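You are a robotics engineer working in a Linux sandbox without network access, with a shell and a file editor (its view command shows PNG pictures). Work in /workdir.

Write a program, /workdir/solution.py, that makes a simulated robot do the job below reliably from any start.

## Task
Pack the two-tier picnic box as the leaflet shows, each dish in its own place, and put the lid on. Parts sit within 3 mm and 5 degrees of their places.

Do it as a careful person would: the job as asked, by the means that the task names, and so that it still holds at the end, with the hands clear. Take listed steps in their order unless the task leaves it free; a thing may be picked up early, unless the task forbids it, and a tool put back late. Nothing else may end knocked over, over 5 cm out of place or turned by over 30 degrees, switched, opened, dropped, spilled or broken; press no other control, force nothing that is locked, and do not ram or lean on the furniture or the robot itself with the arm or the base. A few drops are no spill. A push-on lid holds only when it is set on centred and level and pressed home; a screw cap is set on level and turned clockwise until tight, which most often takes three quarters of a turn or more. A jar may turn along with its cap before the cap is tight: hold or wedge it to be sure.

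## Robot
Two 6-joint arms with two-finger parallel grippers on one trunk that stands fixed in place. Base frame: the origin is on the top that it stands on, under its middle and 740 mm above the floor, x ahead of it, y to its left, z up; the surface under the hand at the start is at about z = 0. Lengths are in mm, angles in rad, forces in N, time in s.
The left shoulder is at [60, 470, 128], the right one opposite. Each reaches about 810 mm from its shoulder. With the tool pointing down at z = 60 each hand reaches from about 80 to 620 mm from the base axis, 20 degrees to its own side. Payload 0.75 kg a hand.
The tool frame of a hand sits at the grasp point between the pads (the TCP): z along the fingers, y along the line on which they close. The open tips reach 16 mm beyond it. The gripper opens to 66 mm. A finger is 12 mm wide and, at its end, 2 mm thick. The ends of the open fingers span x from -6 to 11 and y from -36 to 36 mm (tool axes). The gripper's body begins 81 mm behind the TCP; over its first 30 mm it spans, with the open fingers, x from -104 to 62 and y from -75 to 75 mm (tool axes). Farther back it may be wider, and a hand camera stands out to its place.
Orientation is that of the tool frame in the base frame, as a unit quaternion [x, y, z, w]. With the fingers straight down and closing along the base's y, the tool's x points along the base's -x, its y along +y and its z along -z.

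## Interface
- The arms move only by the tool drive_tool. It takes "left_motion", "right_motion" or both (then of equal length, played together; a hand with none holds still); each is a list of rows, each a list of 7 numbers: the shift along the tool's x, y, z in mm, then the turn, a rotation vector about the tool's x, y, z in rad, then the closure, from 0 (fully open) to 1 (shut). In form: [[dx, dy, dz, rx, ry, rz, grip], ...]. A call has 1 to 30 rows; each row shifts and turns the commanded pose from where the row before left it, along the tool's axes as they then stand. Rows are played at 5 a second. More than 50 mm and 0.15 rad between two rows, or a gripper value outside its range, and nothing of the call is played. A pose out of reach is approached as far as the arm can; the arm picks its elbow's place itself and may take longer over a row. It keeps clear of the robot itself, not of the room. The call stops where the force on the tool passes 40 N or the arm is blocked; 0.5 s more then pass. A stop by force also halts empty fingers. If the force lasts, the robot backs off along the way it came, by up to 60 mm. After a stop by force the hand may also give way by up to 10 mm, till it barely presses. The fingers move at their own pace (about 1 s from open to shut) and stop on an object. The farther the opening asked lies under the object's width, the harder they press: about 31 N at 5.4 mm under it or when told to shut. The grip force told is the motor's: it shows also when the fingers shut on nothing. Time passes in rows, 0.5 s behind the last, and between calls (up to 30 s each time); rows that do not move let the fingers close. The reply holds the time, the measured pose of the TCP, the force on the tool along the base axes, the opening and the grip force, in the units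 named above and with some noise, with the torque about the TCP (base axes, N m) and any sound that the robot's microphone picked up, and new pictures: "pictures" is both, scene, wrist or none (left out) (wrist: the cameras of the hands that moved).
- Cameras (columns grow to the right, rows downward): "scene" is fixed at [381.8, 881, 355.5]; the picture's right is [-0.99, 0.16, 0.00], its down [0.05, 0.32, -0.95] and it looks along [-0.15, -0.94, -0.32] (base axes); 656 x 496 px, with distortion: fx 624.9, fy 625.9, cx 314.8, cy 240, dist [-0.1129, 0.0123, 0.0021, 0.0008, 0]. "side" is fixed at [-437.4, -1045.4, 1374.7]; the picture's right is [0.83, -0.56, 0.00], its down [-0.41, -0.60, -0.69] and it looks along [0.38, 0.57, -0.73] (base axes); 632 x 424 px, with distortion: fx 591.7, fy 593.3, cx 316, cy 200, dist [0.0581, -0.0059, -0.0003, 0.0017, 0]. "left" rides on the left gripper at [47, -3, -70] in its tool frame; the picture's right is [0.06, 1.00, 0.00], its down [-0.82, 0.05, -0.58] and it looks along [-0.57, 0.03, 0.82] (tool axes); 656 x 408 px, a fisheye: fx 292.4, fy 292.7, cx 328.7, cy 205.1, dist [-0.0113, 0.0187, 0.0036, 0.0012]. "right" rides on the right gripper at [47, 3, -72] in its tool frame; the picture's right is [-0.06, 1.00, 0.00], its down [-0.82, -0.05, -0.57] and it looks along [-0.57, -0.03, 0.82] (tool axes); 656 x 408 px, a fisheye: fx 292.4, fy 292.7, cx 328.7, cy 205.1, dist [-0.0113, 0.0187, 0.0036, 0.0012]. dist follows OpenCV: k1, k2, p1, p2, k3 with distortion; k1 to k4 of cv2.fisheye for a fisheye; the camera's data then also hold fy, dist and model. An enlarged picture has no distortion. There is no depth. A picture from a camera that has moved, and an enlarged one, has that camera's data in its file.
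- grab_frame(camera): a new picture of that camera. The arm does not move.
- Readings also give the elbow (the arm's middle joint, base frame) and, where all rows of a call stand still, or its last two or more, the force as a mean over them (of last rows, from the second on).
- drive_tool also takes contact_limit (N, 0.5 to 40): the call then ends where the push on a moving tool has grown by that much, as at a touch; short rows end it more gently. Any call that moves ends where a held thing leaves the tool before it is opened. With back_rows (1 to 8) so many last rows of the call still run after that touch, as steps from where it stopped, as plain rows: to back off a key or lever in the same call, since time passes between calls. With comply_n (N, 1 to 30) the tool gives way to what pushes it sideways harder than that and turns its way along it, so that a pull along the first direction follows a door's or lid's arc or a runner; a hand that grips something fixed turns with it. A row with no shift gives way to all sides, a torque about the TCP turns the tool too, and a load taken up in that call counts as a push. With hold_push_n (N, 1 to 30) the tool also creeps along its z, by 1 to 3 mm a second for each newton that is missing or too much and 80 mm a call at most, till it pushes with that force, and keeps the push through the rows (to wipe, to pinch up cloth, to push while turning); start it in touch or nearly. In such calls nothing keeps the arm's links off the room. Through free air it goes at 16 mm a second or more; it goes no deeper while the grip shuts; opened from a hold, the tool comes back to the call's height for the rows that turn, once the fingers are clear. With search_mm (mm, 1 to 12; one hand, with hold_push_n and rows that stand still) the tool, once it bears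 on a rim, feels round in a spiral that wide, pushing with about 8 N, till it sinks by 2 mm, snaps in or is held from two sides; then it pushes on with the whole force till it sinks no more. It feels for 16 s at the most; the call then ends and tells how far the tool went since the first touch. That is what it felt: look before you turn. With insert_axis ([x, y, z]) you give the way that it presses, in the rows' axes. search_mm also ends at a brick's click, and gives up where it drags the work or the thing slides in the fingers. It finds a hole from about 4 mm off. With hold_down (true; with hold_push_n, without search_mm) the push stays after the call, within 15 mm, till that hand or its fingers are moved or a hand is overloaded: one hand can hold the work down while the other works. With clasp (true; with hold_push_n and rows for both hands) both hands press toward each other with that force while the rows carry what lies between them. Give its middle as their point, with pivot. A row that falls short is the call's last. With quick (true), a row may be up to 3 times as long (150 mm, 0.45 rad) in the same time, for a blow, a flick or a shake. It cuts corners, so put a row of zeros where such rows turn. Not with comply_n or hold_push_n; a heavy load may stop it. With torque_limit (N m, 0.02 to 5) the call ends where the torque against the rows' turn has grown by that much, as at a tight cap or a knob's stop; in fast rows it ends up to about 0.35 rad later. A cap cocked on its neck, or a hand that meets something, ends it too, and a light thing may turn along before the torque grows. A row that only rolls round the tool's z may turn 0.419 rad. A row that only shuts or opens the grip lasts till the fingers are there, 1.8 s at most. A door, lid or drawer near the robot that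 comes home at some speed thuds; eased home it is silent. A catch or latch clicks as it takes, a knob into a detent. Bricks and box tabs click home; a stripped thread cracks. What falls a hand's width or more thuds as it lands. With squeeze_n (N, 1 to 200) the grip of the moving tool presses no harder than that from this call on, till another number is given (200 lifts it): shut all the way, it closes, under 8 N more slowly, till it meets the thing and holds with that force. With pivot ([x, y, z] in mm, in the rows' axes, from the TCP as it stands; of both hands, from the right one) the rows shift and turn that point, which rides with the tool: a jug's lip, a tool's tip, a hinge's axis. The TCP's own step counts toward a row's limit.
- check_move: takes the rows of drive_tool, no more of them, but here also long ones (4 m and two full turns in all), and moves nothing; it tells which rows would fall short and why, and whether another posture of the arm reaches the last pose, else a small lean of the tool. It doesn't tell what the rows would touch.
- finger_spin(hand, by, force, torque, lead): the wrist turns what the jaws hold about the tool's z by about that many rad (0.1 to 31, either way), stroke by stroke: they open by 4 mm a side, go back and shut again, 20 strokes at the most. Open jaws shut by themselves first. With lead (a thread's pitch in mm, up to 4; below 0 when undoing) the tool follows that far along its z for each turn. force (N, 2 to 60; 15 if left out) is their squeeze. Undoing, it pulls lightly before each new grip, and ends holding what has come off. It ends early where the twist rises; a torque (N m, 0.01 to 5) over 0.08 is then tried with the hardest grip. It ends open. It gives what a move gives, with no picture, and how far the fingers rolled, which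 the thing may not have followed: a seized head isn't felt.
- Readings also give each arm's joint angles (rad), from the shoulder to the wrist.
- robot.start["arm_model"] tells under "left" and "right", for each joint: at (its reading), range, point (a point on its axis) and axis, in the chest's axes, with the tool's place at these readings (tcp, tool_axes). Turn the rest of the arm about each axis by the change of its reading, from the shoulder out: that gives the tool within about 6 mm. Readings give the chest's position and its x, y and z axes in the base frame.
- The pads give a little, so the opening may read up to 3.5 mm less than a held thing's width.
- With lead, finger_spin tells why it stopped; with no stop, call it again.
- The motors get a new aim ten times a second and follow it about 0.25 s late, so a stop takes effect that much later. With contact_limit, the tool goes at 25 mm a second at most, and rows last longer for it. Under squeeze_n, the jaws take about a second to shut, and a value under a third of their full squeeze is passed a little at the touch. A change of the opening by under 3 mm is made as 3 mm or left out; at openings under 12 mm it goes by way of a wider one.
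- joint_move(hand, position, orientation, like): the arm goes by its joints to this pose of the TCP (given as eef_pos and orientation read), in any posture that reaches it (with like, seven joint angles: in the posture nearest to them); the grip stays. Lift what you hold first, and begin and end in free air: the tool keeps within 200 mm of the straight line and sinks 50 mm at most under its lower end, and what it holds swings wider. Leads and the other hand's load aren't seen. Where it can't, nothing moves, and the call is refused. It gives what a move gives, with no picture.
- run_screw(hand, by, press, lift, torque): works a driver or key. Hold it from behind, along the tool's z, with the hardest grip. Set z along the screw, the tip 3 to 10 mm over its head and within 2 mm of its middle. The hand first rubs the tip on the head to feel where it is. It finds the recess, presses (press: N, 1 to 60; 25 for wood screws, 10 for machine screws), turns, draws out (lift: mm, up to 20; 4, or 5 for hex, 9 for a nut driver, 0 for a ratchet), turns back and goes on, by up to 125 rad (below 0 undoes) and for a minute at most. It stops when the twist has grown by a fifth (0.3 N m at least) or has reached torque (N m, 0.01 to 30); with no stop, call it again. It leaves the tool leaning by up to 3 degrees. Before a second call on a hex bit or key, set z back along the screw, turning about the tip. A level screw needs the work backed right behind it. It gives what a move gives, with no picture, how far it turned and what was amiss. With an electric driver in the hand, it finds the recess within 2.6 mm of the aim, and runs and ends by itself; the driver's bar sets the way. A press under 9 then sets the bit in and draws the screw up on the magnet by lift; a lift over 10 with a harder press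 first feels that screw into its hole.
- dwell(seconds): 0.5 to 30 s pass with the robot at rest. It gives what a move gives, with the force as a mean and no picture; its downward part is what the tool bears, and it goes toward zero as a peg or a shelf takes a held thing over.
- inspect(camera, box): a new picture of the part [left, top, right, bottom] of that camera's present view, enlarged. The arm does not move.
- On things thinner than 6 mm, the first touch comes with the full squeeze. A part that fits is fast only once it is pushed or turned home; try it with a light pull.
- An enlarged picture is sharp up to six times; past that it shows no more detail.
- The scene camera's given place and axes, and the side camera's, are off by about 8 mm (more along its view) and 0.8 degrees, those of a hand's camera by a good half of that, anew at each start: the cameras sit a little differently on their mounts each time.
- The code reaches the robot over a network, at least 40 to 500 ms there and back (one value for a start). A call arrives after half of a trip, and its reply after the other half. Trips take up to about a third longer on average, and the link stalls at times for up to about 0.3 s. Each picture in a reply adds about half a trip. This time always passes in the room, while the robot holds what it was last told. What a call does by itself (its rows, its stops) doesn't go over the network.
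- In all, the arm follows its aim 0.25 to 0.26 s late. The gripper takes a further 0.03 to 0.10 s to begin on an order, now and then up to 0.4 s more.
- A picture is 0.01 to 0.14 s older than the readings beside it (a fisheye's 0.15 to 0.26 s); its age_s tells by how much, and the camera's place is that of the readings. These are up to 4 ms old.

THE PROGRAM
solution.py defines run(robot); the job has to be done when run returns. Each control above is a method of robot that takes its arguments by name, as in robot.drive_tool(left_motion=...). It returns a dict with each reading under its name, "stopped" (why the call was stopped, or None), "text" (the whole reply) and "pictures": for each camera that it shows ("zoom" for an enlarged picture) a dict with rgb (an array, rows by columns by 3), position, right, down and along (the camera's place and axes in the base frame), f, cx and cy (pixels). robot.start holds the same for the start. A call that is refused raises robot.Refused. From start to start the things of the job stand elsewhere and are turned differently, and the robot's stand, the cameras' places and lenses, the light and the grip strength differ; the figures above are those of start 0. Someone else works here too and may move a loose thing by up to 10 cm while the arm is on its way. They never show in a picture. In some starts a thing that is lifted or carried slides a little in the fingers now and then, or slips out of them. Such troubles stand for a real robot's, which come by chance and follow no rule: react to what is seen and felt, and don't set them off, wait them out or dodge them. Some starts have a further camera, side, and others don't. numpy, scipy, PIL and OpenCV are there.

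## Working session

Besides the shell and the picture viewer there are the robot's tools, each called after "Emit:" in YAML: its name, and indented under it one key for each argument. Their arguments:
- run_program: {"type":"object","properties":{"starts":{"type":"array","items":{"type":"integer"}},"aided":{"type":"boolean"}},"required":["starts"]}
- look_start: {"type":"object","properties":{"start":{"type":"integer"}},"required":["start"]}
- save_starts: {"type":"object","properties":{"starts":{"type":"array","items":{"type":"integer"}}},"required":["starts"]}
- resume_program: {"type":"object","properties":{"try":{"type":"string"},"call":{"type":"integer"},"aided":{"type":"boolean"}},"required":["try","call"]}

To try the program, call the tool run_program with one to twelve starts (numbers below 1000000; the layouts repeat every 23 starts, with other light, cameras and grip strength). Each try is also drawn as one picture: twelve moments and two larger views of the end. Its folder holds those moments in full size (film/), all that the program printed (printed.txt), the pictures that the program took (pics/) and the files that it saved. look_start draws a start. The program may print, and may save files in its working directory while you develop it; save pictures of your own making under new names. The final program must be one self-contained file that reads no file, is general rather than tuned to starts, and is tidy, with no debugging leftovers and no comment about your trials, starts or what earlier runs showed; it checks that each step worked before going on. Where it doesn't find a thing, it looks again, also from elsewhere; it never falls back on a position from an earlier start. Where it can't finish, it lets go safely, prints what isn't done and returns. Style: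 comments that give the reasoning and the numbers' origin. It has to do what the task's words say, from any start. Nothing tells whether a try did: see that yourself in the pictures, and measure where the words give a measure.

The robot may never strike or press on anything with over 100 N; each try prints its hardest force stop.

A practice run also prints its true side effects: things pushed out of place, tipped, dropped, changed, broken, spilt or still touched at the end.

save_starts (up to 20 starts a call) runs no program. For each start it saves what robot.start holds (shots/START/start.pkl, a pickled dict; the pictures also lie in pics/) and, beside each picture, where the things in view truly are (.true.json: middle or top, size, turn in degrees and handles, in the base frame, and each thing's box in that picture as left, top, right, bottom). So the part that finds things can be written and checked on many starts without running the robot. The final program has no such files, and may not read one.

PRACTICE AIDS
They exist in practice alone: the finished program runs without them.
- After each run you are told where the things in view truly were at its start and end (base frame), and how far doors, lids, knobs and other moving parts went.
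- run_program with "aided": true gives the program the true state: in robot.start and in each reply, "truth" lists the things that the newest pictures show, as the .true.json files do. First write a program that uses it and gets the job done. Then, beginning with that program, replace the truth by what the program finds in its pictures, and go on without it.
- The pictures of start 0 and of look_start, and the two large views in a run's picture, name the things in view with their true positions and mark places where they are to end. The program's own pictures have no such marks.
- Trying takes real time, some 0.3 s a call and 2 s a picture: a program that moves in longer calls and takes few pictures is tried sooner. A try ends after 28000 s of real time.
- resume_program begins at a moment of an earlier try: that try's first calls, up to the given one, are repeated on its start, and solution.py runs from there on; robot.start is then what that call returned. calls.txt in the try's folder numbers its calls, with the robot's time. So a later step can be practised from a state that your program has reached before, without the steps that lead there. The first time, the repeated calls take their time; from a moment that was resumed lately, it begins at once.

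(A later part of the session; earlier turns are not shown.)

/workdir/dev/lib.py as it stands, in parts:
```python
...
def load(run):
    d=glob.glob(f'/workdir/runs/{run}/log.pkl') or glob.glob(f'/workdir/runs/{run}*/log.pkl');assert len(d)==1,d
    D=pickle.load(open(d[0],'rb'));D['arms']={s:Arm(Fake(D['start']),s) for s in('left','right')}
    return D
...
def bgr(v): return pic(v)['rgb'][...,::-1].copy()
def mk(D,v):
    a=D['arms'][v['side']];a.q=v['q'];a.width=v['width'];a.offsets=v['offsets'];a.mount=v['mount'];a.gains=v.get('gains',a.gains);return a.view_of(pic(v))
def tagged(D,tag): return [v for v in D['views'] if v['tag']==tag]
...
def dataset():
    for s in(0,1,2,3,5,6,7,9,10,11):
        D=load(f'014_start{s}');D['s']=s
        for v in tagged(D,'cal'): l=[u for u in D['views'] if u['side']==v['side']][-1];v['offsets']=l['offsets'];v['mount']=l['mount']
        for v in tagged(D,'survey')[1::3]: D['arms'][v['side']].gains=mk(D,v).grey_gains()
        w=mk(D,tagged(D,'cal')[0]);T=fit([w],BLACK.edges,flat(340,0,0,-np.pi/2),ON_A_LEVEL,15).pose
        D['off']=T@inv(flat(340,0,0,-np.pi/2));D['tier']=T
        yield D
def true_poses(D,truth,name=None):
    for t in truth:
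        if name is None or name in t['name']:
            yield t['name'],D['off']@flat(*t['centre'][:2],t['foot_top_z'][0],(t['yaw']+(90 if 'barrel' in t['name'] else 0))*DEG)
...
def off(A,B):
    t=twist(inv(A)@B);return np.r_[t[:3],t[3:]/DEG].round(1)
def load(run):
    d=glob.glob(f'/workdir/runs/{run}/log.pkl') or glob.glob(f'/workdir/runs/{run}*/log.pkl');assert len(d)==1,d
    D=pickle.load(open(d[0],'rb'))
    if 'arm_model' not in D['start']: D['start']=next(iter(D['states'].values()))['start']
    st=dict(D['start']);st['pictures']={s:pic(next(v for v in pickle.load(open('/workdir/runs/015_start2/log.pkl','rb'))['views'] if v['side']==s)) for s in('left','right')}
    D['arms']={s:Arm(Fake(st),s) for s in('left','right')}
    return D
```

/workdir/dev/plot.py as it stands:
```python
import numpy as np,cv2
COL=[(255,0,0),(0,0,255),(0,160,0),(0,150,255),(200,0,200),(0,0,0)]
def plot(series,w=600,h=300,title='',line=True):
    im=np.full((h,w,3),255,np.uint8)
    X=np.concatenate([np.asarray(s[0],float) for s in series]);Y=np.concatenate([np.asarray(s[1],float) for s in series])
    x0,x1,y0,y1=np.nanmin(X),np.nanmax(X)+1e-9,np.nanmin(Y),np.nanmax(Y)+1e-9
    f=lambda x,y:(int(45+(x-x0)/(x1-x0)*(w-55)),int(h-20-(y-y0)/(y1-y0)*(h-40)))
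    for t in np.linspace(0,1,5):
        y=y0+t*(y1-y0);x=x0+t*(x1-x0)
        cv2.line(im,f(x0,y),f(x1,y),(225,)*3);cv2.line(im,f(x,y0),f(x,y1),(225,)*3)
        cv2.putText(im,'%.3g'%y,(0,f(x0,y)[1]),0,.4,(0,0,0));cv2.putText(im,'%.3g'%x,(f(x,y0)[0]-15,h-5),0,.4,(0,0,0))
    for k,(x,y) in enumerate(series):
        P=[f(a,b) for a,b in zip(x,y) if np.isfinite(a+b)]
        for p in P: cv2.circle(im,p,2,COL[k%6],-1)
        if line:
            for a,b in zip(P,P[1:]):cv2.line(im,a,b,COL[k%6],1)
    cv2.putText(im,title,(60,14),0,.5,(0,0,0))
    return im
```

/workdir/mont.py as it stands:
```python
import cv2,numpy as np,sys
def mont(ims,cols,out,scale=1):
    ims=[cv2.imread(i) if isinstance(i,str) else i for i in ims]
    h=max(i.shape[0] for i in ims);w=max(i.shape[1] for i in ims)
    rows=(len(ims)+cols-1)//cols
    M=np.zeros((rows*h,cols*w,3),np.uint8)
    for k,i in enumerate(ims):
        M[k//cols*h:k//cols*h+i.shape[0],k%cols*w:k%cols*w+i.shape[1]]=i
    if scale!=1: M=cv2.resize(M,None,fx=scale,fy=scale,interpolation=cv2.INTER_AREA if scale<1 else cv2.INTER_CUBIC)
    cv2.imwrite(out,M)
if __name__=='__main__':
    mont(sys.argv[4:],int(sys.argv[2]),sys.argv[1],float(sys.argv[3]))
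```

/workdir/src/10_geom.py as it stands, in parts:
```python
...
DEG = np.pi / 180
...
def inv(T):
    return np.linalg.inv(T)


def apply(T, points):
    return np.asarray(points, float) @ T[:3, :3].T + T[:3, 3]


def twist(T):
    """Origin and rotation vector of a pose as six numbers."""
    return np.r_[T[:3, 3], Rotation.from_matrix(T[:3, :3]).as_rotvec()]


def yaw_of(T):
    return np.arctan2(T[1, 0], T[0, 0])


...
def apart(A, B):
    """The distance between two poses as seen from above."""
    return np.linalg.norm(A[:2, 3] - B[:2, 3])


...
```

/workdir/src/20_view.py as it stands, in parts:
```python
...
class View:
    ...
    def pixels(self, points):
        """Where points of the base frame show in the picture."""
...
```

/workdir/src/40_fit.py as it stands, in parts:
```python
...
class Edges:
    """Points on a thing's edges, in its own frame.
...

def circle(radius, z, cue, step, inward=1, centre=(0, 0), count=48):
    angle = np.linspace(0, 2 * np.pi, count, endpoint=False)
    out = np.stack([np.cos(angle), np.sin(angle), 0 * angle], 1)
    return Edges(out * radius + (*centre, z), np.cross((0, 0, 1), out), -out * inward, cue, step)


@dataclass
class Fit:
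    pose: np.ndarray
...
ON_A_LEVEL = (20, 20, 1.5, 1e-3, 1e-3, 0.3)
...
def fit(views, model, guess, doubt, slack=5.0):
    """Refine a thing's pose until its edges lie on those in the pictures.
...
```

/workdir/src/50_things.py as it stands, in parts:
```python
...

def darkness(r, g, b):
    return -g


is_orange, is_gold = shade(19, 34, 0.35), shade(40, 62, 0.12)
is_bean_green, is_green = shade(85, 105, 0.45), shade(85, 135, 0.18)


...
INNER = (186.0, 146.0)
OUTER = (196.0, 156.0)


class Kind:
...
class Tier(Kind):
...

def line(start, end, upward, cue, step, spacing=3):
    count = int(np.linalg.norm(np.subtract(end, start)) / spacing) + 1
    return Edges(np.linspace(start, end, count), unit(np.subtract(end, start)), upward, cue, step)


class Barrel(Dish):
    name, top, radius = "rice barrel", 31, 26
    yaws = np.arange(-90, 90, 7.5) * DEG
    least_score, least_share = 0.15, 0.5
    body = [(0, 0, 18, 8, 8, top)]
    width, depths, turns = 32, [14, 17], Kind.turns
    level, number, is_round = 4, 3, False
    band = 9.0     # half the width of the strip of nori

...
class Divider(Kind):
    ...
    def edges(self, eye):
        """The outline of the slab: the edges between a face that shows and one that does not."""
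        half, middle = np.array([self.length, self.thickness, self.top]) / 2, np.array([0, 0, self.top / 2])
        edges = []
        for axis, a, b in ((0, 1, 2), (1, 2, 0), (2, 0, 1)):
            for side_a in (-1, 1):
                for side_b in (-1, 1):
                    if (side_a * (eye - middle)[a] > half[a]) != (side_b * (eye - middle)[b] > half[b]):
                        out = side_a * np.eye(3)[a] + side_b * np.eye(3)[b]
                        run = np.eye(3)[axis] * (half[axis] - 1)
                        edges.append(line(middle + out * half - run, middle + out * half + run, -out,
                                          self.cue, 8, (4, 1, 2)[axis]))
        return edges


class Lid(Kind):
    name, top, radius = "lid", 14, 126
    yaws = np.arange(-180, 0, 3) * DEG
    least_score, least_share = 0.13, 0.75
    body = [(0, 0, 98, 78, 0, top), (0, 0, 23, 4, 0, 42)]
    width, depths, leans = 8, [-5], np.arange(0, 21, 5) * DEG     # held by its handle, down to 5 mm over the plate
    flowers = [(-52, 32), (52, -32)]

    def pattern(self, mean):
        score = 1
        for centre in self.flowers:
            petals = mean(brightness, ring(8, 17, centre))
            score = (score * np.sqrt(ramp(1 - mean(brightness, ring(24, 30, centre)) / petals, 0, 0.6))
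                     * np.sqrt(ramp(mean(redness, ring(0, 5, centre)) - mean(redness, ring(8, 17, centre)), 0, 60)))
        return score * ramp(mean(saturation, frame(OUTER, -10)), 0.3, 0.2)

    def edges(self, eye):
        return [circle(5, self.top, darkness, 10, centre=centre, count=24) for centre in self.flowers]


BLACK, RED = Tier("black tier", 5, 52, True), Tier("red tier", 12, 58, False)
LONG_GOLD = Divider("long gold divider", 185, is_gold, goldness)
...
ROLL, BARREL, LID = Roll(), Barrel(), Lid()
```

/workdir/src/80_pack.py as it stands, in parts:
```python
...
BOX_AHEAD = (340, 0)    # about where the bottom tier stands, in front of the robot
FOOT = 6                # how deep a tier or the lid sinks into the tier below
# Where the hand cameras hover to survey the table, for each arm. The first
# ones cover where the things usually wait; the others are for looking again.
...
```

```bash
cd /workdir && cat dev/rec.py dev/lib.py dev/show.py dev/e14.py; ls src dev
```

```text
import pickle, time, os, traceback
np.set_printoptions(suppress=True,linewidth=220,precision=1,legacy='1.25')
class Rec:
    """dev: logs calls"""
    def __init__(s,robot):
        s._r=robot;s.start=robot.start;s.Refused=robot.Refused;s.log=[];s.n=0
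        s.note(robot.start);ROBOT[:]=[s]
    def note(s,r):
        s.last_truth=r.get('truth') or getattr(s,'last_truth',None)
    def __getattr__(s,name):
        def f(**k):
            r=getattr(s._r,name)(**k);s.n+=1;s.note(r)
            s.log.append((s.n,name,k,{a:b for a,b in r.items() if a not in('pictures','arm_model')}))
            return r
        return f
VIEWS=[];TAG=[''];ROBOT=[];NOTES=[]
def note(*a):
    line=f"[{ROBOT[0].n},v{len(VIEWS)-1}] "+' '.join(str(x) for x in a);NOTES.append(line)
    with open('notes.txt','a') as f: f.write(line+'\n')
def off(A,B):
    t=twist(inv(A)@B);return np.r_[t[:3],t[3:]/DEG].round(1)
def true_pose(P,kind,T):
    best=None
    for t in ROBOT[0].last_truth or []:
        if t['name']==kind.name or(kind is LID and 'lid' in t['name']):
            G=P.first_box@inv(flat(340,0,0,-np.pi/2))@flat(*t['centre'][:2],t['centre'][2]-t['size'][2]/2 if kind is not BARREL else t['centre'][2]-15.5,(t['yaw']+(90 if kind is BARREL else 0))*DEG)
            if best is None or apart(G,T)<apart(best[0],T): best=(G,t)
    return best
def against_truth(P,kind,T):
    b=true_pose(P,kind,T)
    if b is None: return T[:3,3].round(0)
    return 'err'+str(np.r_[T[:3,3]-b[0][:3,3],0 if kind.is_round else wrap(yaw_of(T)-yaw_of(b[0]),np.pi)/DEG].round(1))+(f" tilt {b[1].get('tilt')}" if b[1].get('tilt') else '')
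_view_of=Arm.view_of
def _logged_view_of(arm,picture):
    view=_view_of(arm,picture)
    if not hasattr(arm,'last_view'): return view
    p=dict(picture);p['rgb']=cv2.imencode('.png',p['rgb'])[1]
    view.index=len(VIEWS)
    VIEWS.append(dict(tag=TAG[0],side=arm.side,picture=p,pose=view.pose,q=view.q,stated=view.stated,tool=view.tool,width=arm.width,call=arm.robot.n,truth=arm.robot.last_truth,offsets=arm.offsets,mount=arm.mount,gains=arm.gains,held=arm.held,box=PACKER[0].box if PACKER else None))
    return view
Arm.view_of=_logged_view_of
PACKER=[];STATES={};BLANK=None
def snap(arm,tag,box=None):
    TAG[0]=tag
    return arm.view_of(arm.robot.grab_frame(camera=arm.side)['pictures'][arm.side] if box is None else arm.robot.inspect(camera=arm.side,box=[int(b) for b in box])['pictures']['zoom'])
def zoom(arm,tag,point,half):
    v=snap(arm,tag+'/wide');u=v.pixels(point);u=np.clip(u,half,[655-half,407-half])
    return snap(arm,tag,[u[0]-half,u[1]-half,u[0]+half,u[1]+half])
ALLK={k.name:k for k in(BLACK,RED,LONG_GOLD,SHORT_GOLD,GREEN,POTATO,CARROT,BLACK_BEAN,GREEN_BEAN,ROLL,BARREL,LID)}
def save_state(P,label):
    enc=lambda L:[(k.name,T) for k,T in L]
    STATES[label]=dict(n=ROBOT[0].n,start={**P.start0,'pictures':{s:{**P.start0['pictures'][s],'rgb':BLANK} for s in('left','right')}},arms={a.side:{k:v for k,v in a.__dict__.items() if k in('offsets','mount','gains','closure','held','direction','drift','command')} for a in(P.left,P.right)},
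        packer={k:v for k,v in P.__dict__.items() if isinstance(v,(np.ndarray,float,int))},tier=P.tier.name,packed=enc(P.packed),loose=enc(P.loose),to_pack=[k.name for k in P.to_pack])
    STATES[label]=pickle.loads(pickle.dumps(STATES[label]));note('STATE',label,ROBOT[0].n)
def load_state(robot,run,label):
    S=pickle.load(open(f'/workdir/runs/{run}/log.pkl','rb'))['states'][label];now=robot.start
    S['start'].setdefault('pictures',{s:dict(next(v['picture'] for v in pickle.load(open(f'/workdir/runs/{run}/log.pkl','rb'))['views'] if v['side']==s)) for s in('left','right')})
    for p in S['start']['pictures'].values(): p['rgb']=np.zeros((408,656,3),np.uint8)
    robot.start=S['start'];P=Packer(robot);P.start0=S['start'];robot.n=S['n']
    for a in(P.left,P.right):
        a.__dict__.update(S['arms'][a.side]);a.take_in(now);a.look()
    P.__dict__.update(S['packer']);P.tier=ALLK[S['tier']];P.packed=[(ALLK[k],T) for k,T in S['packed']];P.loose=[(ALLK[k],T) for k,T in S['loose']]
    P.to_pack=[ALLK[k] for k in S['to_pack']];PACKER[:]=[P];STATES['from']=S;return P
def new_packer(robot):
    P=Packer(robot);P.start0=robot.start;PACKER[:]=[P];return P
def dump(robot,**more):
    st={k:v for k,v in robot.start.items() if k!='pictures'}
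    pickle.dump(dict(views=VIEWS,log=robot.log,start=st,states=STATES,**more),open('log.pkl','wb'))
def run(robot):
    robot=Rec(robot)
    try: body(robot)
    except Exception: note(traceback.format_exc());print(traceback.format_exc()[-600:])
    finally: dump(robot)
import sys,glob,pickle
sys.path.insert(0,'/workdir');sys.path.insert(0,'/workdir/dev')
for f in sorted(glob.glob('/workdir/src/[1-9]*.py')): exec(compile(open(f).read(),f,'exec'))
from mont import mont
from plot import plot
np.set_printoptions(suppress=True,linewidth=220,precision=2)
class Fake:
    def __init__(s,start): s.start=start
def load(run):
    d=glob.glob(f'/workdir/runs/{run}/log.pkl') or glob.glob(f'/workdir/runs/{run}*/log.pkl');assert len(d)==1,d
    D=pickle.load(open(d[0],'rb'));D['arms']={s:Arm(Fake(D['start']),s) for s in('left','right')}
    return D
def pic(v):
    p=dict(v['picture']);p['rgb']=cv2.imdecode(p['rgb'],1);return p
def bgr(v): return pic(v)['rgb'][...,::-1].copy()
def mk(D,v):
    a=D['arms'][v['side']];a.q=v['q'];a.width=v['width'];a.offsets=v['offsets'];a.mount=v['mount'];a.gains=v.get('gains',a.gains);return a.view_of(pic(v))
def tagged(D,tag): return [v for v in D['views'] if v['tag']==tag]
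def dots(im,uv,col=(255,0,0),k=1,r=1):
    for u in np.reshape(uv,(-1,2)):
        if abs(u).max()<3000: cv2.circle(im,tuple(((u+.5)*k-.5).round().astype(int).tolist()),r,col,-1)
    return im

def dataset():
    for s in(0,1,2,3,5,6,7,9,10,11):
        D=load(f'014_start{s}');D['s']=s
        for v in tagged(D,'cal'): l=[u for u in D['views'] if u['side']==v['side']][-1];v['offsets']=l['offsets'];v['mount']=l['mount']
        for v in tagged(D,'survey')[1::3]: D['arms'][v['side']].gains=mk(D,v).grey_gains()
        w=mk(D,tagged(D,'cal')[0]);T=fit([w],BLACK.edges,flat(340,0,0,-np.pi/2),ON_A_LEVEL,15).pose
        D['off']=T@inv(flat(340,0,0,-np.pi/2));D['tier']=T
        yield D
def true_poses(D,truth,name=None):
    for t in truth:
        if name is None or name in t['name']:
            yield t['name'],D['off']@flat(*t['centre'][:2],t['foot_top_z'][0],(t['yaw']+(90 if 'barrel' in t['name'] else 0))*DEG)
def overlay(w,im,model,T,k=3,half=None,reach=3,centre=None):
    im=cv2.resize(im,None,fx=k,fy=k,interpolation=cv2.INTER_CUBIC);U=[]
    for e in model(apply(inv(T),w.pose[:3,3])):
        f,n,iv,ok=e.find(w,T,reach);u=w.pixels(apply(T,e.points));good=ok&(np.abs(((f-u)*n).sum(1))<1)
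        dots(im,u[good],(0,255,0),k);dots(im,u[~good&iv],(255,0,0),k);dots(im,f[ok&~good],(0,255,255),k);U.append(u)
    if half:
        c=(np.vstack(U).mean(0) if centre is None else np.array(centre))*k;im=cv2.getRectSubPix(im,tuple(int(2*h*k) for h in np.broadcast_to(half,2)),tuple(map(float,c)))
    return im

class _R:
    def rays(self, pixels):
        """The directions, in the base frame, in which these pixels look."""
        xy = (np.asarray(pixels, float) - self.centre) / self.focal
        depth = np.ones(xy.shape[:-1])
        if self.fisheye is not None:
            bent = np.linalg.norm(xy, axis=-1) + 1e-9
            theta = bent
            for _ in range(6):
                theta = bent / self._bend(theta)
            depth = bent / np.tan(theta)
        return unit(np.concatenate([xy, depth[..., None]], -1)) @ self.pose[:3, :3].T

    def on_level(self, pixels, z):
        """The points at height z that show at these pixels."""
        d = self.rays(pixels)
        return self.pose[:3, 3] + d * ((z - self.pose[2, 3]) / d[..., 2])[..., None]

View.rays=_R.rays;View.on_level=_R.on_level
def note(*a): print(*a)
def off(A,B):
    t=twist(inv(A)@B);return np.r_[t[:3],t[3:]/DEG].round(1)
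def load(run):
    d=glob.glob(f'/workdir/runs/{run}/log.pkl') or glob.glob(f'/workdir/runs/{run}*/log.pkl');assert len(d)==1,d
    D=pickle.load(open(d[0],'rb'))
    if 'arm_model' not in D['start']: D['start']=next(iter(D['states'].values()))['start']
    st=dict(D['start']);st['pictures']={s:pic(next(v for v in pickle.load(open('/workdir/runs/015_start2/log.pkl','rb'))['views'] if v['side']==s)) for s in('left','right')}
    D['arms']={s:Arm(Fake(st),s) for s in('left','right')}
    return D
exec(open('dev/lib.py').read())
D=load(sys.argv[1]);V=D['views'];ids=[int(i) for i in sys.argv[4:]]
ims=[cv2.putText(bgr(V[i]),str(i),(5,25),0,.8,(255,255,0),2) for i in ids]
mont(ims,int(sys.argv[2]),'v/a.png',float(sys.argv[3]))
def body(robot):
    P=load_state(robot,'021_start3','long gold divider');L,R=P.left,P.right
    for k,pl in((SHORT_GOLD,flat(0,0,5,np.pi/2)),):
        TAG[0]=k.name;P.pack_divider(R,k,pl);P.packed.append((k,pl));P.to_pack.remove(k);save_state(P,k.name)
    for k,a,z,hd in((RED,R,46,-60),(LID,L,46,40)):
        TAG[0]=k.name;e=P.other(a)
        plan=P.approach(a,k,P.seek(a,k),P.box@shift(z=z));P.take(a,k,plan);P.bring(a,k,shift(z=40)@plan.goal);save_state(P,k.name+' held')
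        a.look();P.watch_from(e,hd*DEG);e.look_closely(np.vstack([apply(P.box,BLACK.corners()),apply(a.tool@a.held,k.corners())]))
        a.move(a.within_reach(shift(-40,0,45)@a.tool));T=a.tool@a.held
        c=min(apply(T,k.corners())[::2],key=lambda c:c[0]+c[1]*a.sign)
        e.travel(aim_camera(c,hd*DEG*1.25,200,2*DEG,50*DEG),200);zoom(e,'corner',c,45);zoom(e,'corner',c,20)
        P.park(e);P.bring(a,k,shift(z=30)@plan.start);P.put(a,shift(z=-2)@plan.start,pace=4,free=False);P.let_go(a,20,60);P.park(a)
dev:
base.py
cam.py
e1.py
e10.py
e11.py
e12.py
e13.py
e14.py
e2.py
e3.py
e4.py
e5.py
e6.py
e7.py
e8.py
e9.py
errfit.py
errfit2.py
fit0.py
kin.py
lagfit.py
lib.py
plot.py
rec.py
show.py
t1.py
t10.py
t11.py
t12.py
t13.py
t14.py
t15.py
t16.py
t17.py
t2.py
t20.py
t21.py
t22.py
t23.py
t24.py
t25.py
t26.py
t3.py
t4.py
t5.py
t6.py
t7.py
t8.py
t9.py
tierfits.pkl

src:
10_geom.py
20_view.py
30_arm.py
40_fit.py
50_things.py
60_calibrate.py
70_plan.py
80_pack.py
```

```bash
cd /workdir && cat runs/022*/notes.txt; python3 - <<'E'
exec(open('dev/lib.py').read())
D=load('022')
for i,v in enumerate(D['views']): print(i,v['tag'],v['side'],v['call'],round(v['picture']['f']))
E
python3 dev/show.py 022 2 1 7 8 11 12
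```

```text
[86,v1]   plan short gold divider 1.0 (0, 15, array([ 6.6, 37.7])) 85 -1
[88,v2]     sight [(116, 1.0, 'err[-0.5 -1.2  0.1  0.1]'), (113, 0.97, 'err[-0.1  2.5 -2.5  0. ]')]
[91,v2]     at grasp [0.5 1.1 0. ]
[92,v2]     width 2.8 25.9
[96,v3]     box 125 0.79 [ 0.5  0.6  0.7  0.1 -0.   0. ]
[96,v3]     watch 101 0.87 vs guess [ 1.3 -0.7 -0.4 -0.1  0.  -0.1] in box [ 0.8  0.3 61.7 -0.3  0.  90.1] err[ 0.3 -0.8 -0.3  0.1]
[100,v4]     box 124 0.78 [ 0.4  0.5  0.7  0.1 -0.   0. ]
[100,v4]     watch 94 0.81 vs guess [ 0.3 -0.3 -1.  -0.1 -0.2  0.2] in box [ 0.5  1.9 47.6 -0.1 -0.3 90. ] err[ 0.9 -1.5 -1.4  0. ]
[101,v4]     down [ 0.9 -0.5 -0.6 -0.1  0.1  0.2] [0.9, 2.2, 5.9]
[104,v5]     box 132 0.84 [ 0.4  0.6  0.7  0.1 -0.   0. ]
[104,v5]     watch 47 0.41 vs guess [-0.7 -1.  -1.1  0.1  0.1 -0.4] in box [ 1.  -0.7  3.9 -0.   0.2 89.6] err[-0.7 -1.  -1.1 -0.4]
[105,v5] STATE short gold divider 105
[106,v5]   plan red tier 0.2 (0, 34, array([18., 50.])) 78 89
[108,v6]     sight [(65, 1.0, 'err[ 1.4  1.6 -1.3  0.1]'), (52, 0.58, 'err[ 25.6  18.6  -2.4 -89.9]')]
[113,v6]     at grasp [0.5 0.3 0. ]
[114,v6]     width 4.5 26.2
[116,v6] STATE red tier held 116
[132,v12]   plan lid 0.3 (5, -5, array([21.6, 89.4])) -91 -91
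[134,v13]     sight [(25, 0.83, 'err[-1.6 -2.5 -0.   1.5]')]
[138,v13]     at grasp [0.1 0.7 0. ]
[139,v13]     width 9.4 26.1
[141,v13] STATE lid held 141
0  left 84 292
1  right 85 292
2 short gold divider right 88 292
3 short gold divider left 96 673
4 short gold divider left 100 673
5 short gold divider left 104 673
6 red tier right 108 292
7 red tier right 117 292
8 red tier left 119 592
9 corner/wide left 122 292
10 corner left 123 2083
11 corner/wide left 124 292
12 corner left 125 2447
13 lid left 134 292
14 lid left 142 292
15 lid right 144 626
16 corner/wide right 147 292
17 corner right 148 2077
18 corner/wide right 149 292
19 corner right 150 2447
```

View /workdir/v/a.png

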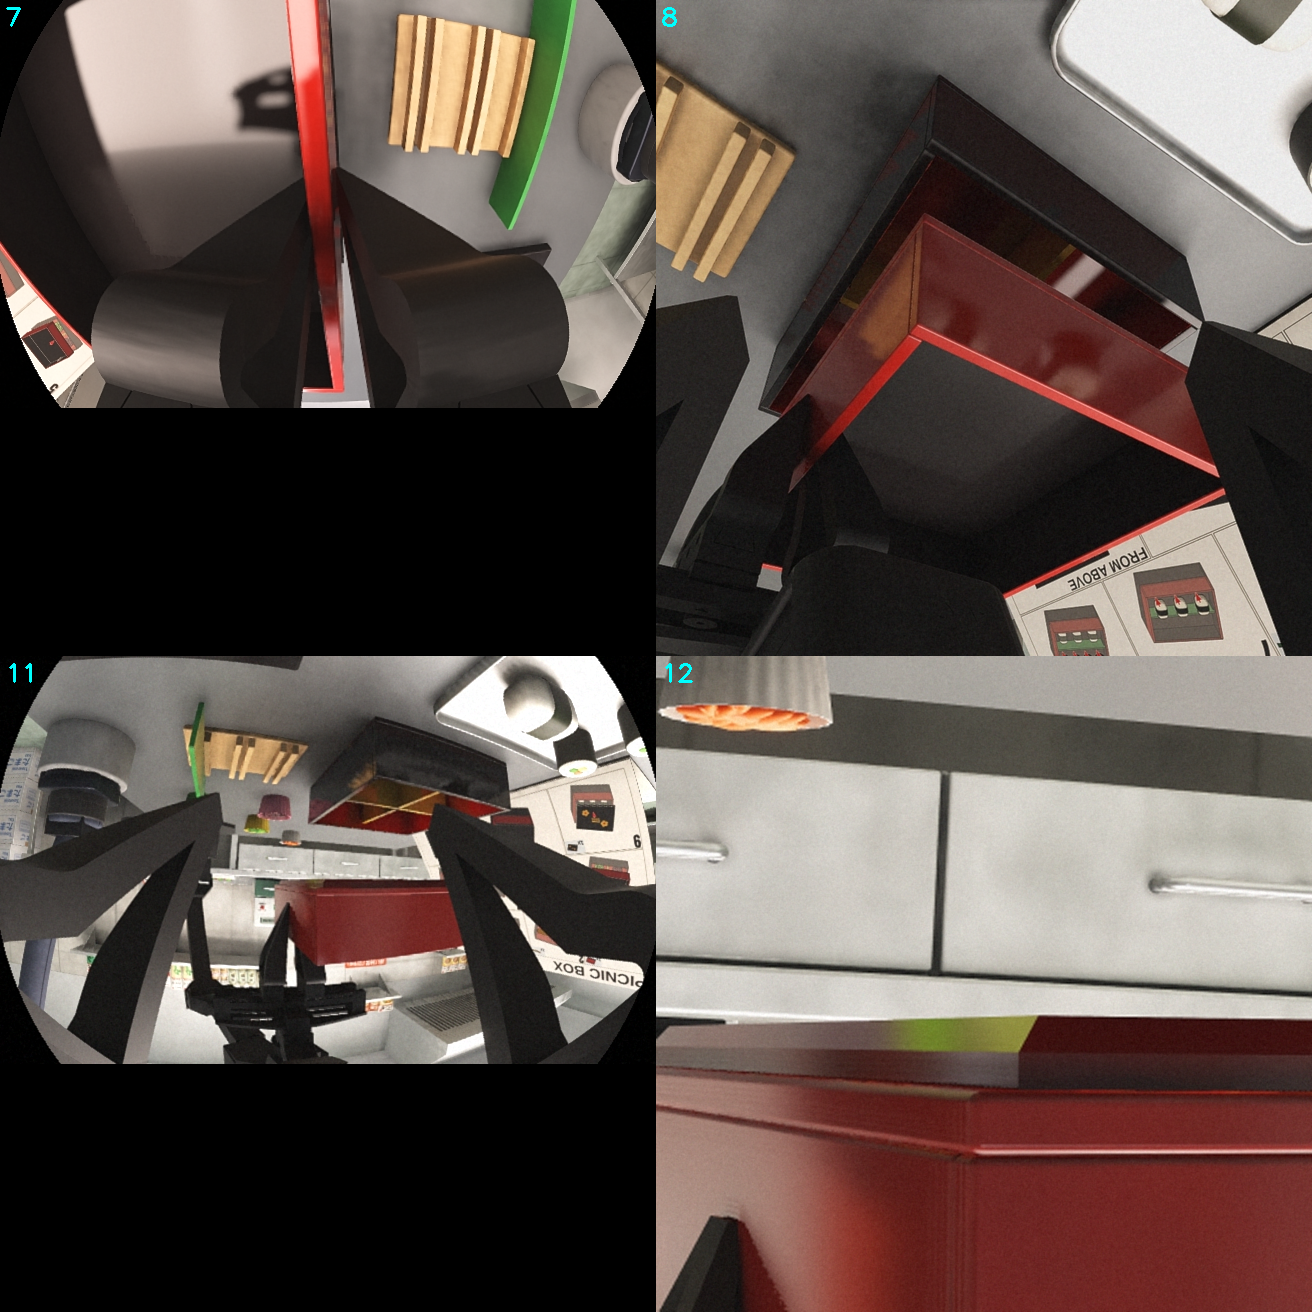

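View /workdir/start0/pics/000_scene.png

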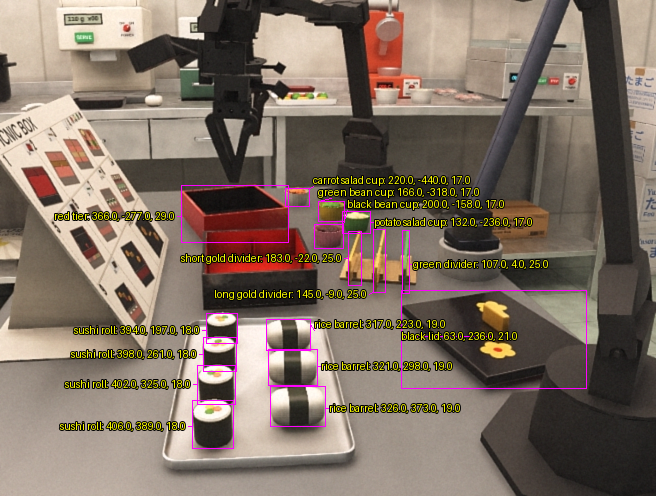

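```bash
cd /workdir && python3 dev/show.py 022 2 1 10 17 19 15 13 14
```

```text
(no output)
```

View /workdir/v/a.png

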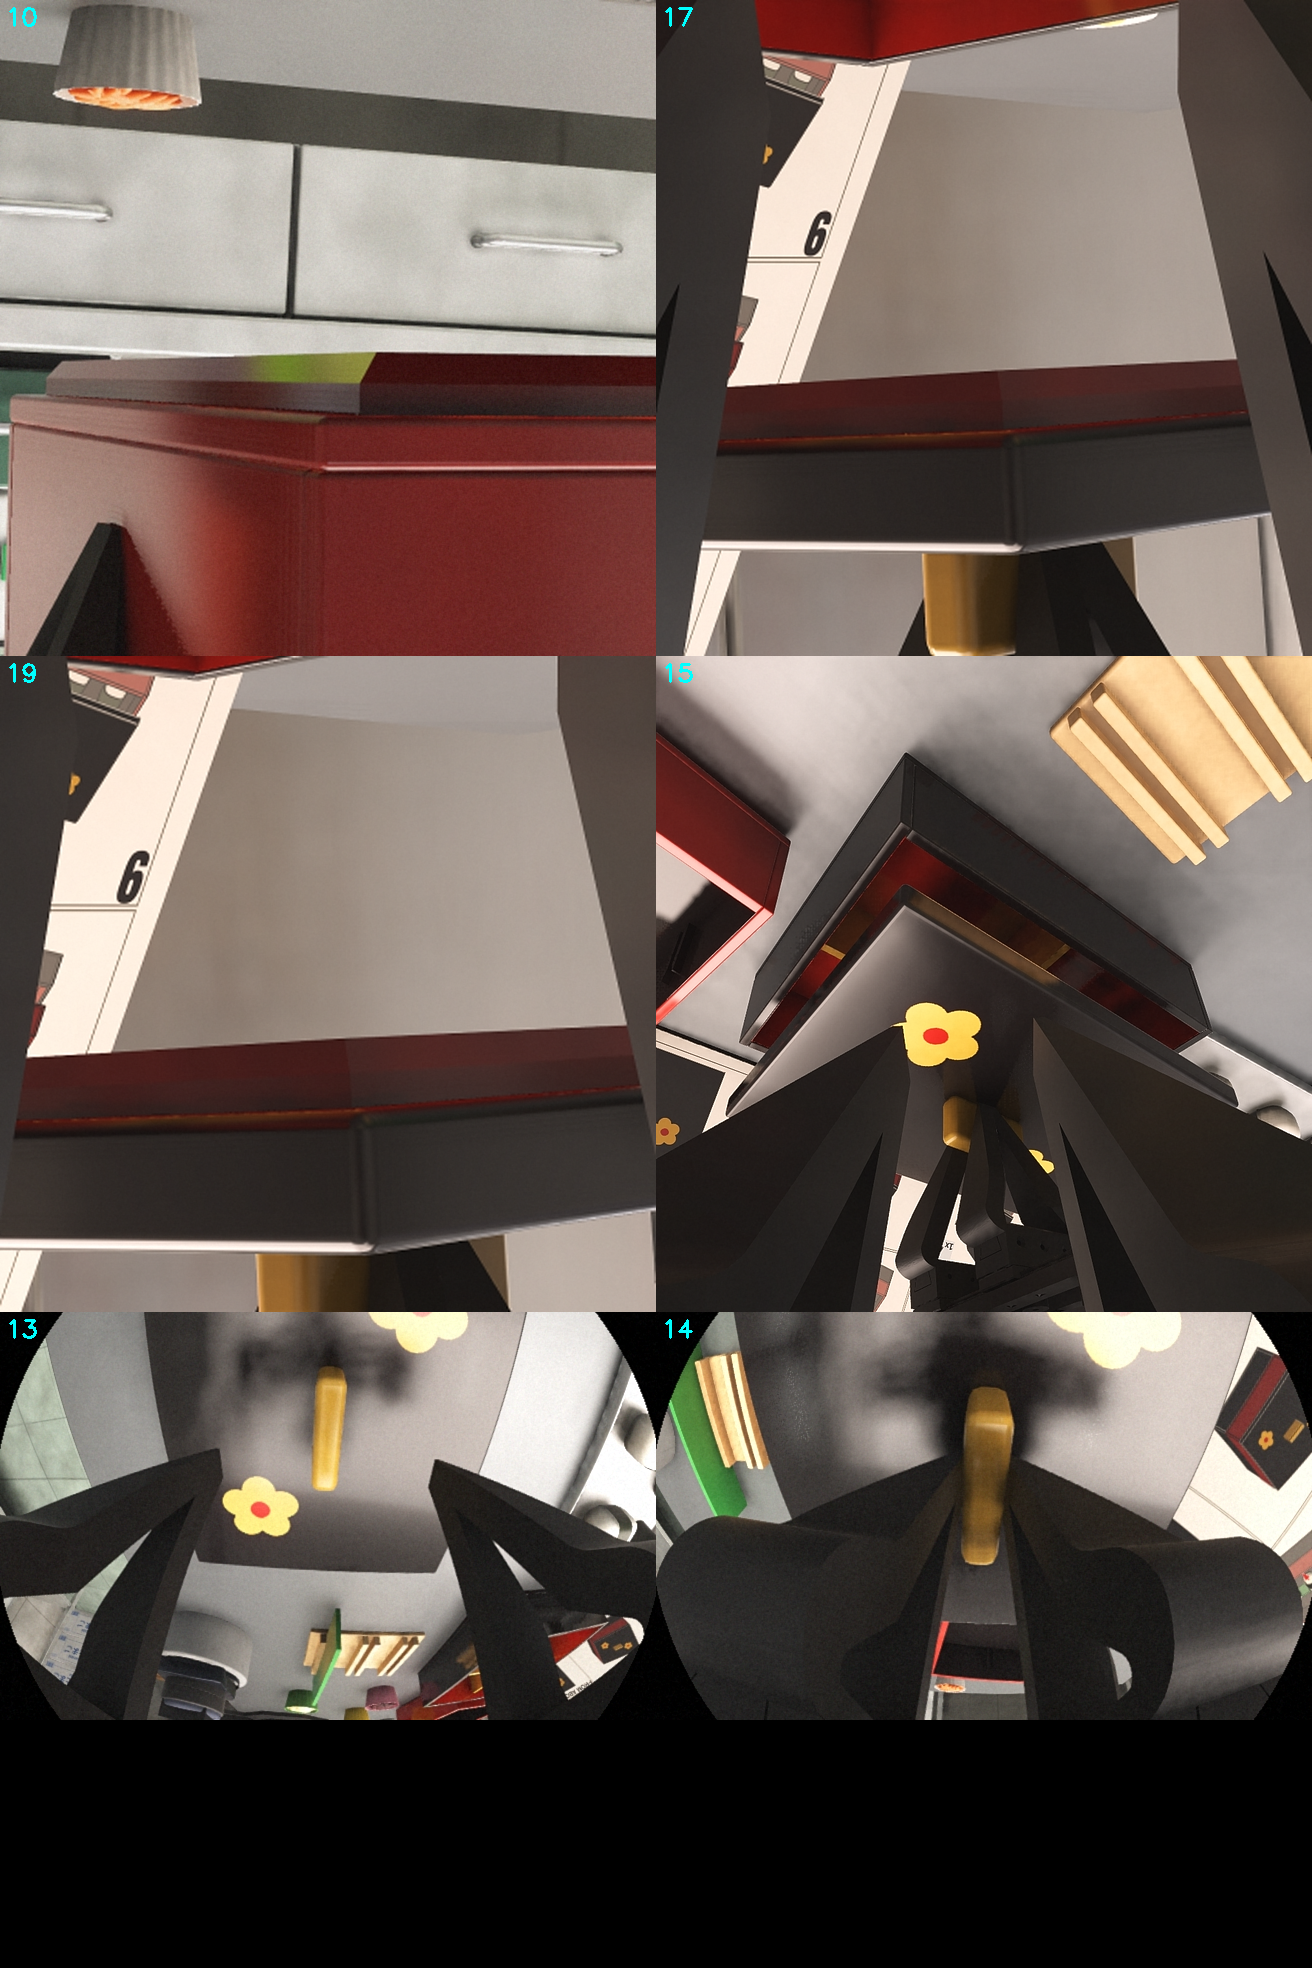

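```bash
cd /workdir && cat > dev/t30.py <<'E'
exec(open('dev/lib.py').read())
import json
ys=[]
for f in sorted(glob.glob('shots/*/pics/*scene*.true.json')+glob.glob('shots/*/*scene*.true.json')):
    J=json.load(open(f));J=J if isinstance(J,list) else J.get('things',J)
    ys.append([t['yaw'] for t in J if 'lid' in t['name'] or 'red' in t['name'] or 'long' in t['name']])
print(ys)
D=load('022');V=D['views']
def rect(w,im,T,z,half=(105,85),k=5):
    x,y=np.meshgrid(np.arange(-half[0],half[0],1/k),-np.arange(-half[1],half[1],1/k))
    u=w.pixels(apply(T,np.stack([x,y,x*0+z],-1))).astype(np.float32)
    o=cv2.remap(im,u[...,0],u[...,1],cv2.INTER_CUBIC)
    for a in range(-100,101,10):
        for b in range(-80,81,10): cv2.circle(o,(int((a+half[0])*k),int((half[1]-b)*k)),1,(255,255,0),-1)
    return o
ims=[]
v=V[15];w=mk(D,v);u=V[14];T=u['tool']@u['held'];print(twist(T))
ims.append(rect(w,bgr(v),T,14))
ims.append(rect(mk(D,u),bgr(u),T,42))
n=0
for D in dataset():
    for v in tagged(D,'survey'):
        for name,T in true_poses(D,v['truth'],'lid'):
            w=mk(D,v)
            if v['side']=='left' and apart(w.pose,T)<110 and n<2:
                f=fit([w],LID.edges,T,ON_A_LEVEL);ims.append(rect(w,bgr(v),f.pose,14));n+=1;print(D['s'],off(T,f.pose),yaw_of(T)/DEG)
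    if n>=2: break
mont(ims,2,'v/a.png',0.75)
E
python3 dev/t30.py
```

```text
[[-76.0, -79.0, -109.0], [-79.0, -91.0, -77.0], [-109.0, -88.0, -77.0], [-82.0, -80.0, -88.0], [-98.0, -84.0, -93.0], [-104.0, -96.0, -70.0], [-88.0, -89.0, -99.0], [-94.0, -74.0, -84.0], [-99.0, -67.0, -82.0], [-99.0, -107.0, -96.0], [-77.0, -89.0, -80.0], [-97.0, -95.0, -109.0], [-79.0, -102.0, -115.0], [-99.0, -105.0, -93.0], [-95.0, -91.0, -97.0], [-118.0, -89.0, -106.0], [-101.0, -90.0, -94.0], [-69.0, -93.0, -73.0], [-75.0, -99.0, -97.0], [-95.0, -61.0, -108.0], [-93.0, -72.0, -80.0], [-92.0, -86.0, -91.0], [-89.0, -90.0, -91.0]]
[336.79  -7.32  81.02   0.     0.01  -1.59]
0 [ 0.  -2.2 -2.1  0.   0.  -0.1] -80.19650328066325
1 [ 1.8 -2.7 -1.6  0.   0.   0.6] -91.57694876947481
```

View /workdir/v/a.png

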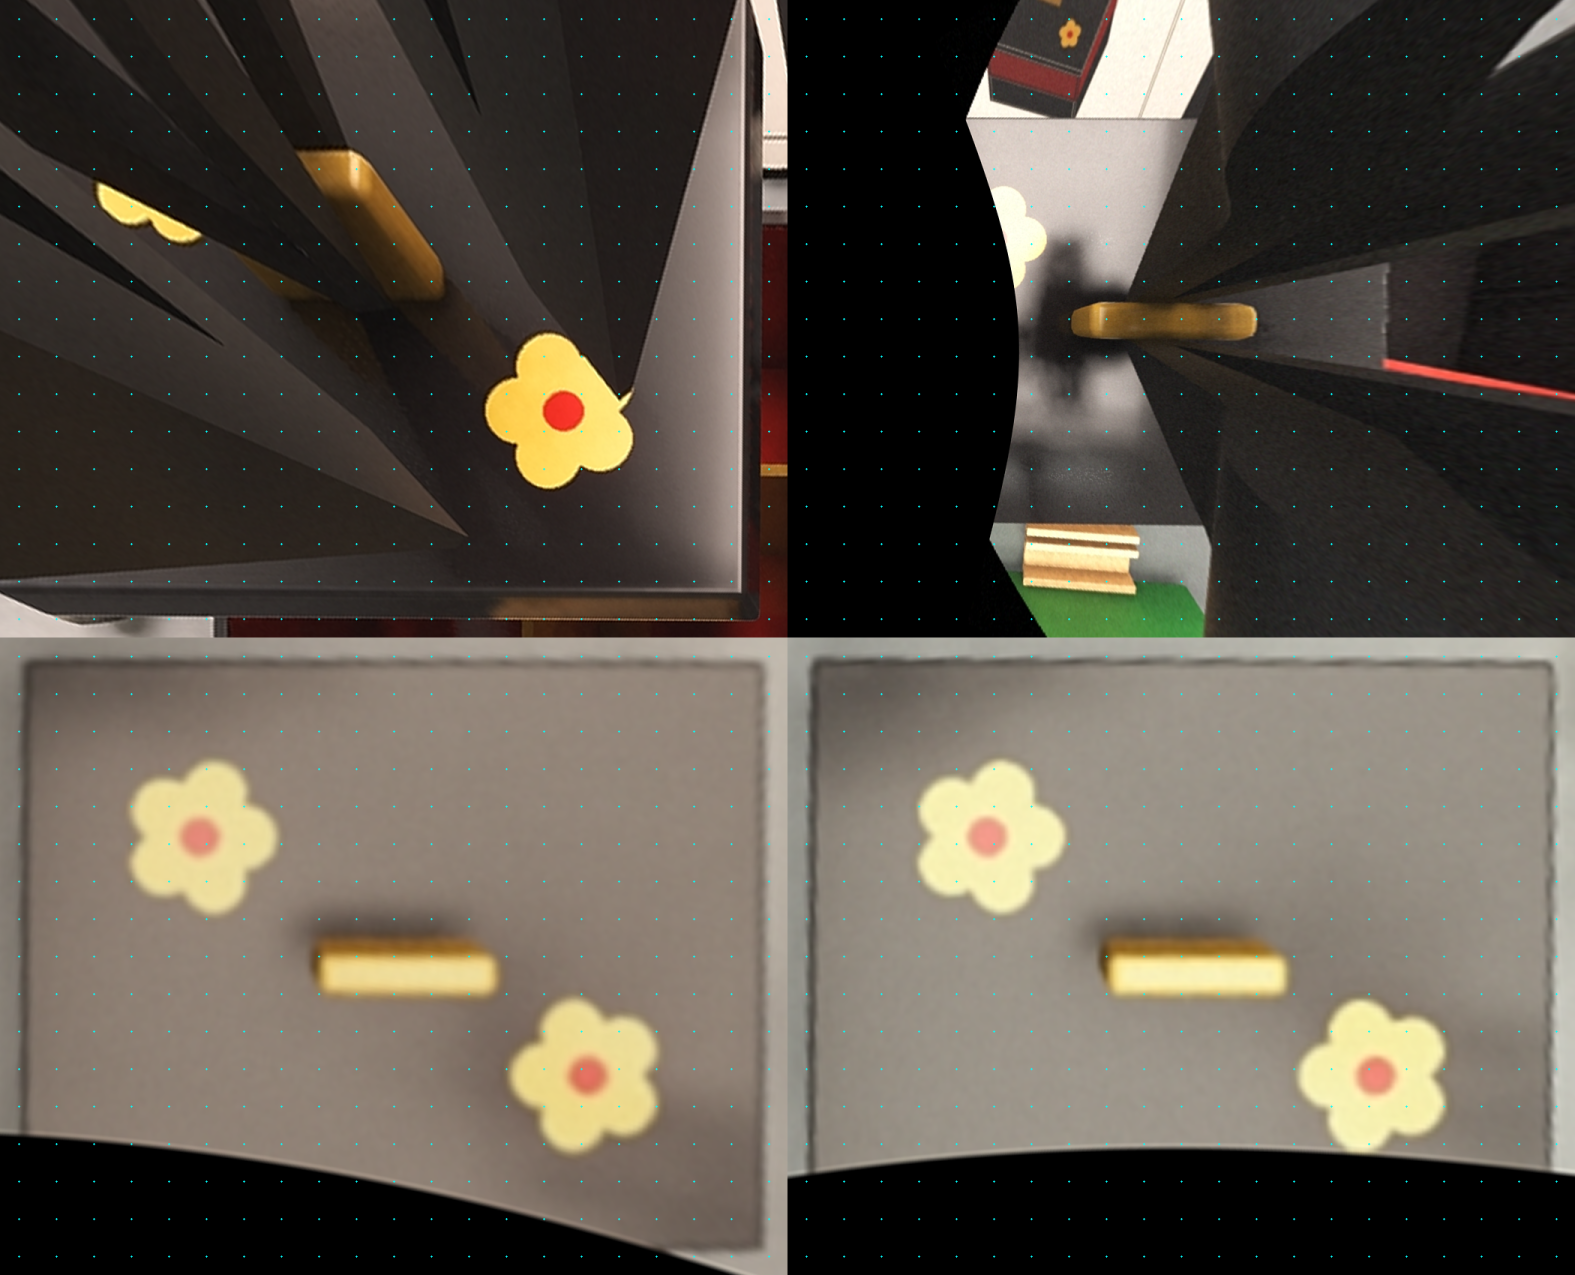

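```bash
cd /workdir && python3 - <<'E'
import re
p='src/50_things.py';s=open(p).read()
# move line / slab helpers to the fit section
line_def=s[s.index("def line(start"):s.index("class Barrel")]
s=s.replace(line_def,"")
a=s.index('        """The outline of the slab');b=s.index("class Lid(Kind)")
s=s[:a]+"        return slab(eye, (self.length, self.thickness, self.top), 0, self.cue, 8)\n\n\n"+s[b:]
s=s.replace('''        return [circle(5, self.top, darkness, 10, centre=centre, count=24) for centre in self.flowers]
''','''        edges = slab(eye, (*OUTER, self.top - FOOT), FOOT, blackness, 10)
        for centre, first in zip(self.flowers, (0, 180)):
            petals = [arc(8.6, self.top, centre + 12 * np.array([np.cos(angle), np.sin(angle)]),
                          angle + np.linspace(-70, 70, 7) * DEG) for angle in (first + 72 * np.arange(5)) * DEG]
            edges += [Edges(*np.concatenate(petals, 1), yellowness, 15),
                      circle(5.3, self.top, darkness, 10, centre=centre, count=16)]
        return edges
''')
s=s.replace('''def darkness(r, g, b):
    return -g
''','''def darkness(r, g, b):
    return -g


def blackness(r, g, b):
    return -r
''')
s=s.replace("OUTER = (196.0, 156.0)\n","OUTER = (196.0, 156.0)\nFOOT = 6    # how deep the red tier and the lid sink into the tier below\n")
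s=s.replace('Tier("red tier", 12, 58','Tier("red tier", 11, 58')
s=s.replace("body = [(0, 0, 98, 78, 0, top), (0, 0, 23, 4, 0, 42)]","body = [(0, 0, 98, 78, 0, top), (0, 0, 22, 5, 0, 42)]").replace("width, depths, leans = 8, [-5]","width, depths, leans = 10, [-5]")
open(p,'w').write(s)
p='src/40_fit.py';s=open(p).read()
a=s.index("def circle(");b=s.index("@dataclass\nclass Fit")
s=s[:a]+'''def arc(radius, z, centre, angles):
    """Points on a level circle, its direction there, and the way to its middle."""
    out = np.stack([np.cos(angles), np.sin(angles), 0 * angles], 1)
    return out * radius + (*centre, z), np.cross((0, 0, 1), out), -out


def circle(radius, z, cue, step, centre=(0, 0), count=48):
    return Edges(*arc(radius, z, centre, np.linspace(0, 2 * np.pi, count, endpoint=False)), cue, step)


'''+line_def+'''def slab(eye, size, bottom, cue, step):
    """The outline of a block: the edges between a face that shows and one that does not."""
    half = np.array(size) / 2
    middle = np.array([0, 0, bottom + half[2]])
    edges = []
    for axis, a, b in ((0, 1, 2), (1, 2, 0), (2, 0, 1)):
        for side_a in (-1, 1):
            for side_b in (-1, 1):
                if (side_a * (eye - middle)[a] > half[a]) != (side_b * (eye - middle)[b] > half[b]):
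                    out = side_a * np.eye(3)[a] + side_b * np.eye(3)[b]
                    run = np.eye(3)[axis] * (half[axis] - 1)
                    # Short edges get their points closer together, so that they count.
                    edges.append(line(middle + out * half - run, middle + out * half + run, -out,
                                      cue, step, np.clip(half[axis] / 10, 1, 4)))
    return edges


'''+s[b:]
open(p,'w').write(s)
p='src/80_pack.py';s=open(p).read()
s=s.replace("FOOT = 6                # how deep a tier or the lid sinks into the tier below\n","")
open(p,'w').write(s)
E
cat > dev/t31.py <<'E'
exec(open('dev/lib.py').read())
R=[]
for D in dataset():
    for v in tagged(D,'survey'):
        for name,T in true_poses(D,v['truth'],'lid'):
            w=mk(D,v)
            if v['side']=='left' and apart(w.pose,T)<150:
                f=fit([w],LID.edges,T,(20,20,.01,1e-3,1e-3,.3));F=f.pose
                o=fit([w],lambda e:LID.edges(e)[:-4],F,(20,20,20,1e-3,1e-3,.3),2)
                fl=[apply(inv(o.pose)@fit([w],lambda e:LID.edges(e)[k:k+2 or None],o.pose,(20,20,.01,1e-3,1e-3,1e-3),2).pose,(*c,14)) for k,c in zip((-4,-2),LID.flowers)]
                print(D['s'],f.count,round(f.share,2),off(T,F),o.count,off(T,o.pose),fl[0][:2],fl[1][:2]);R.append((fl[1]-fl[0])/2)
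print(np.median(R,0))
E
python3 dev/t31.py
```

```text
0 211 0.93 [-0.6 -1.3  0.   0.  -0.  -0.2] 123 [-1.  -0.9  2.2  0.  -0.  -0.2] [-50.7   30.89] [ 51.44 -31.63]
1 205 0.96 [ 1.3 -1.9  0.   0.  -0.   0.4] 115 [ 0.8 -1.5  2.8  0.  -0.   0.3] [-50.92  31.05] [ 51.42 -31.5 ]
2 101 0.67 [ 3.7 -1.1  0.   0.  -0.   0.3] 98 [ 3.5 -0.2  4.3  0.  -0.   0.3] [-51.27  31.1 ] [ 52. -32.]
2 174 0.7 [ 2.7 -0.6  0.   0.  -0.   0.5] 147 [ 2.4 -0.7  3.5  0.  -0.   0.5] [-51.39  30.85] [ 51.15 -31.37]
3 217 0.85 [-0.4  0.8  0.  -0.  -0.   0.4] 154 [-1.   1.   3.6 -0.  -0.   0.4] [-50.69  31.33] [ 51.44 -31.44]
5 243 0.95 [ 1.3 -1.4  0.  -0.  -0.  -0.3] 154 [ 0.9 -1.3  3.5 -0.  -0.  -0.3] [-50.93  31.37] [ 51.32 -31.24]
6 158 0.65 [-0.7 -1.6  0.  -0.  -0.   0. ] 142 [-0.9 -1.3  2.4 -0.  -0.   0. ] [-51.01  31.78] [ 51.58 -31.56]
7 222 0.86 [ 0.5  2.7  0.  -0.  -0.  -0.4] 156 [ 0.3  2.9  2.3 -0.  -0.  -0.5] [-50.96  31.28] [ 51.4  -31.57]
9 233 0.93 [ 2.3 -2.4  0.  -0.  -0.   0. ] 146 [ 1.5 -2.2  3.5  0.  -0.  -0. ] [-50.73  31.31] [ 51.25 -31.22]
10 144 0.71 [ 0.6  0.2  0.   0.  -0.   0.2] 100 [-0.2  0.3  4.8  0.  -0.  -0.1] [-50.76  31.38] [ 51.33 -31.1 ]
11 236 0.95 [-0.1  0.4  0.  -0.  -0.  -0.4] 143 [-0.7  0.6  2.4 -0.  -0.  -0.4] [-50.72  31.17] [ 51.51 -31.48]
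[ 51.12 -31.31   0.  ]
```

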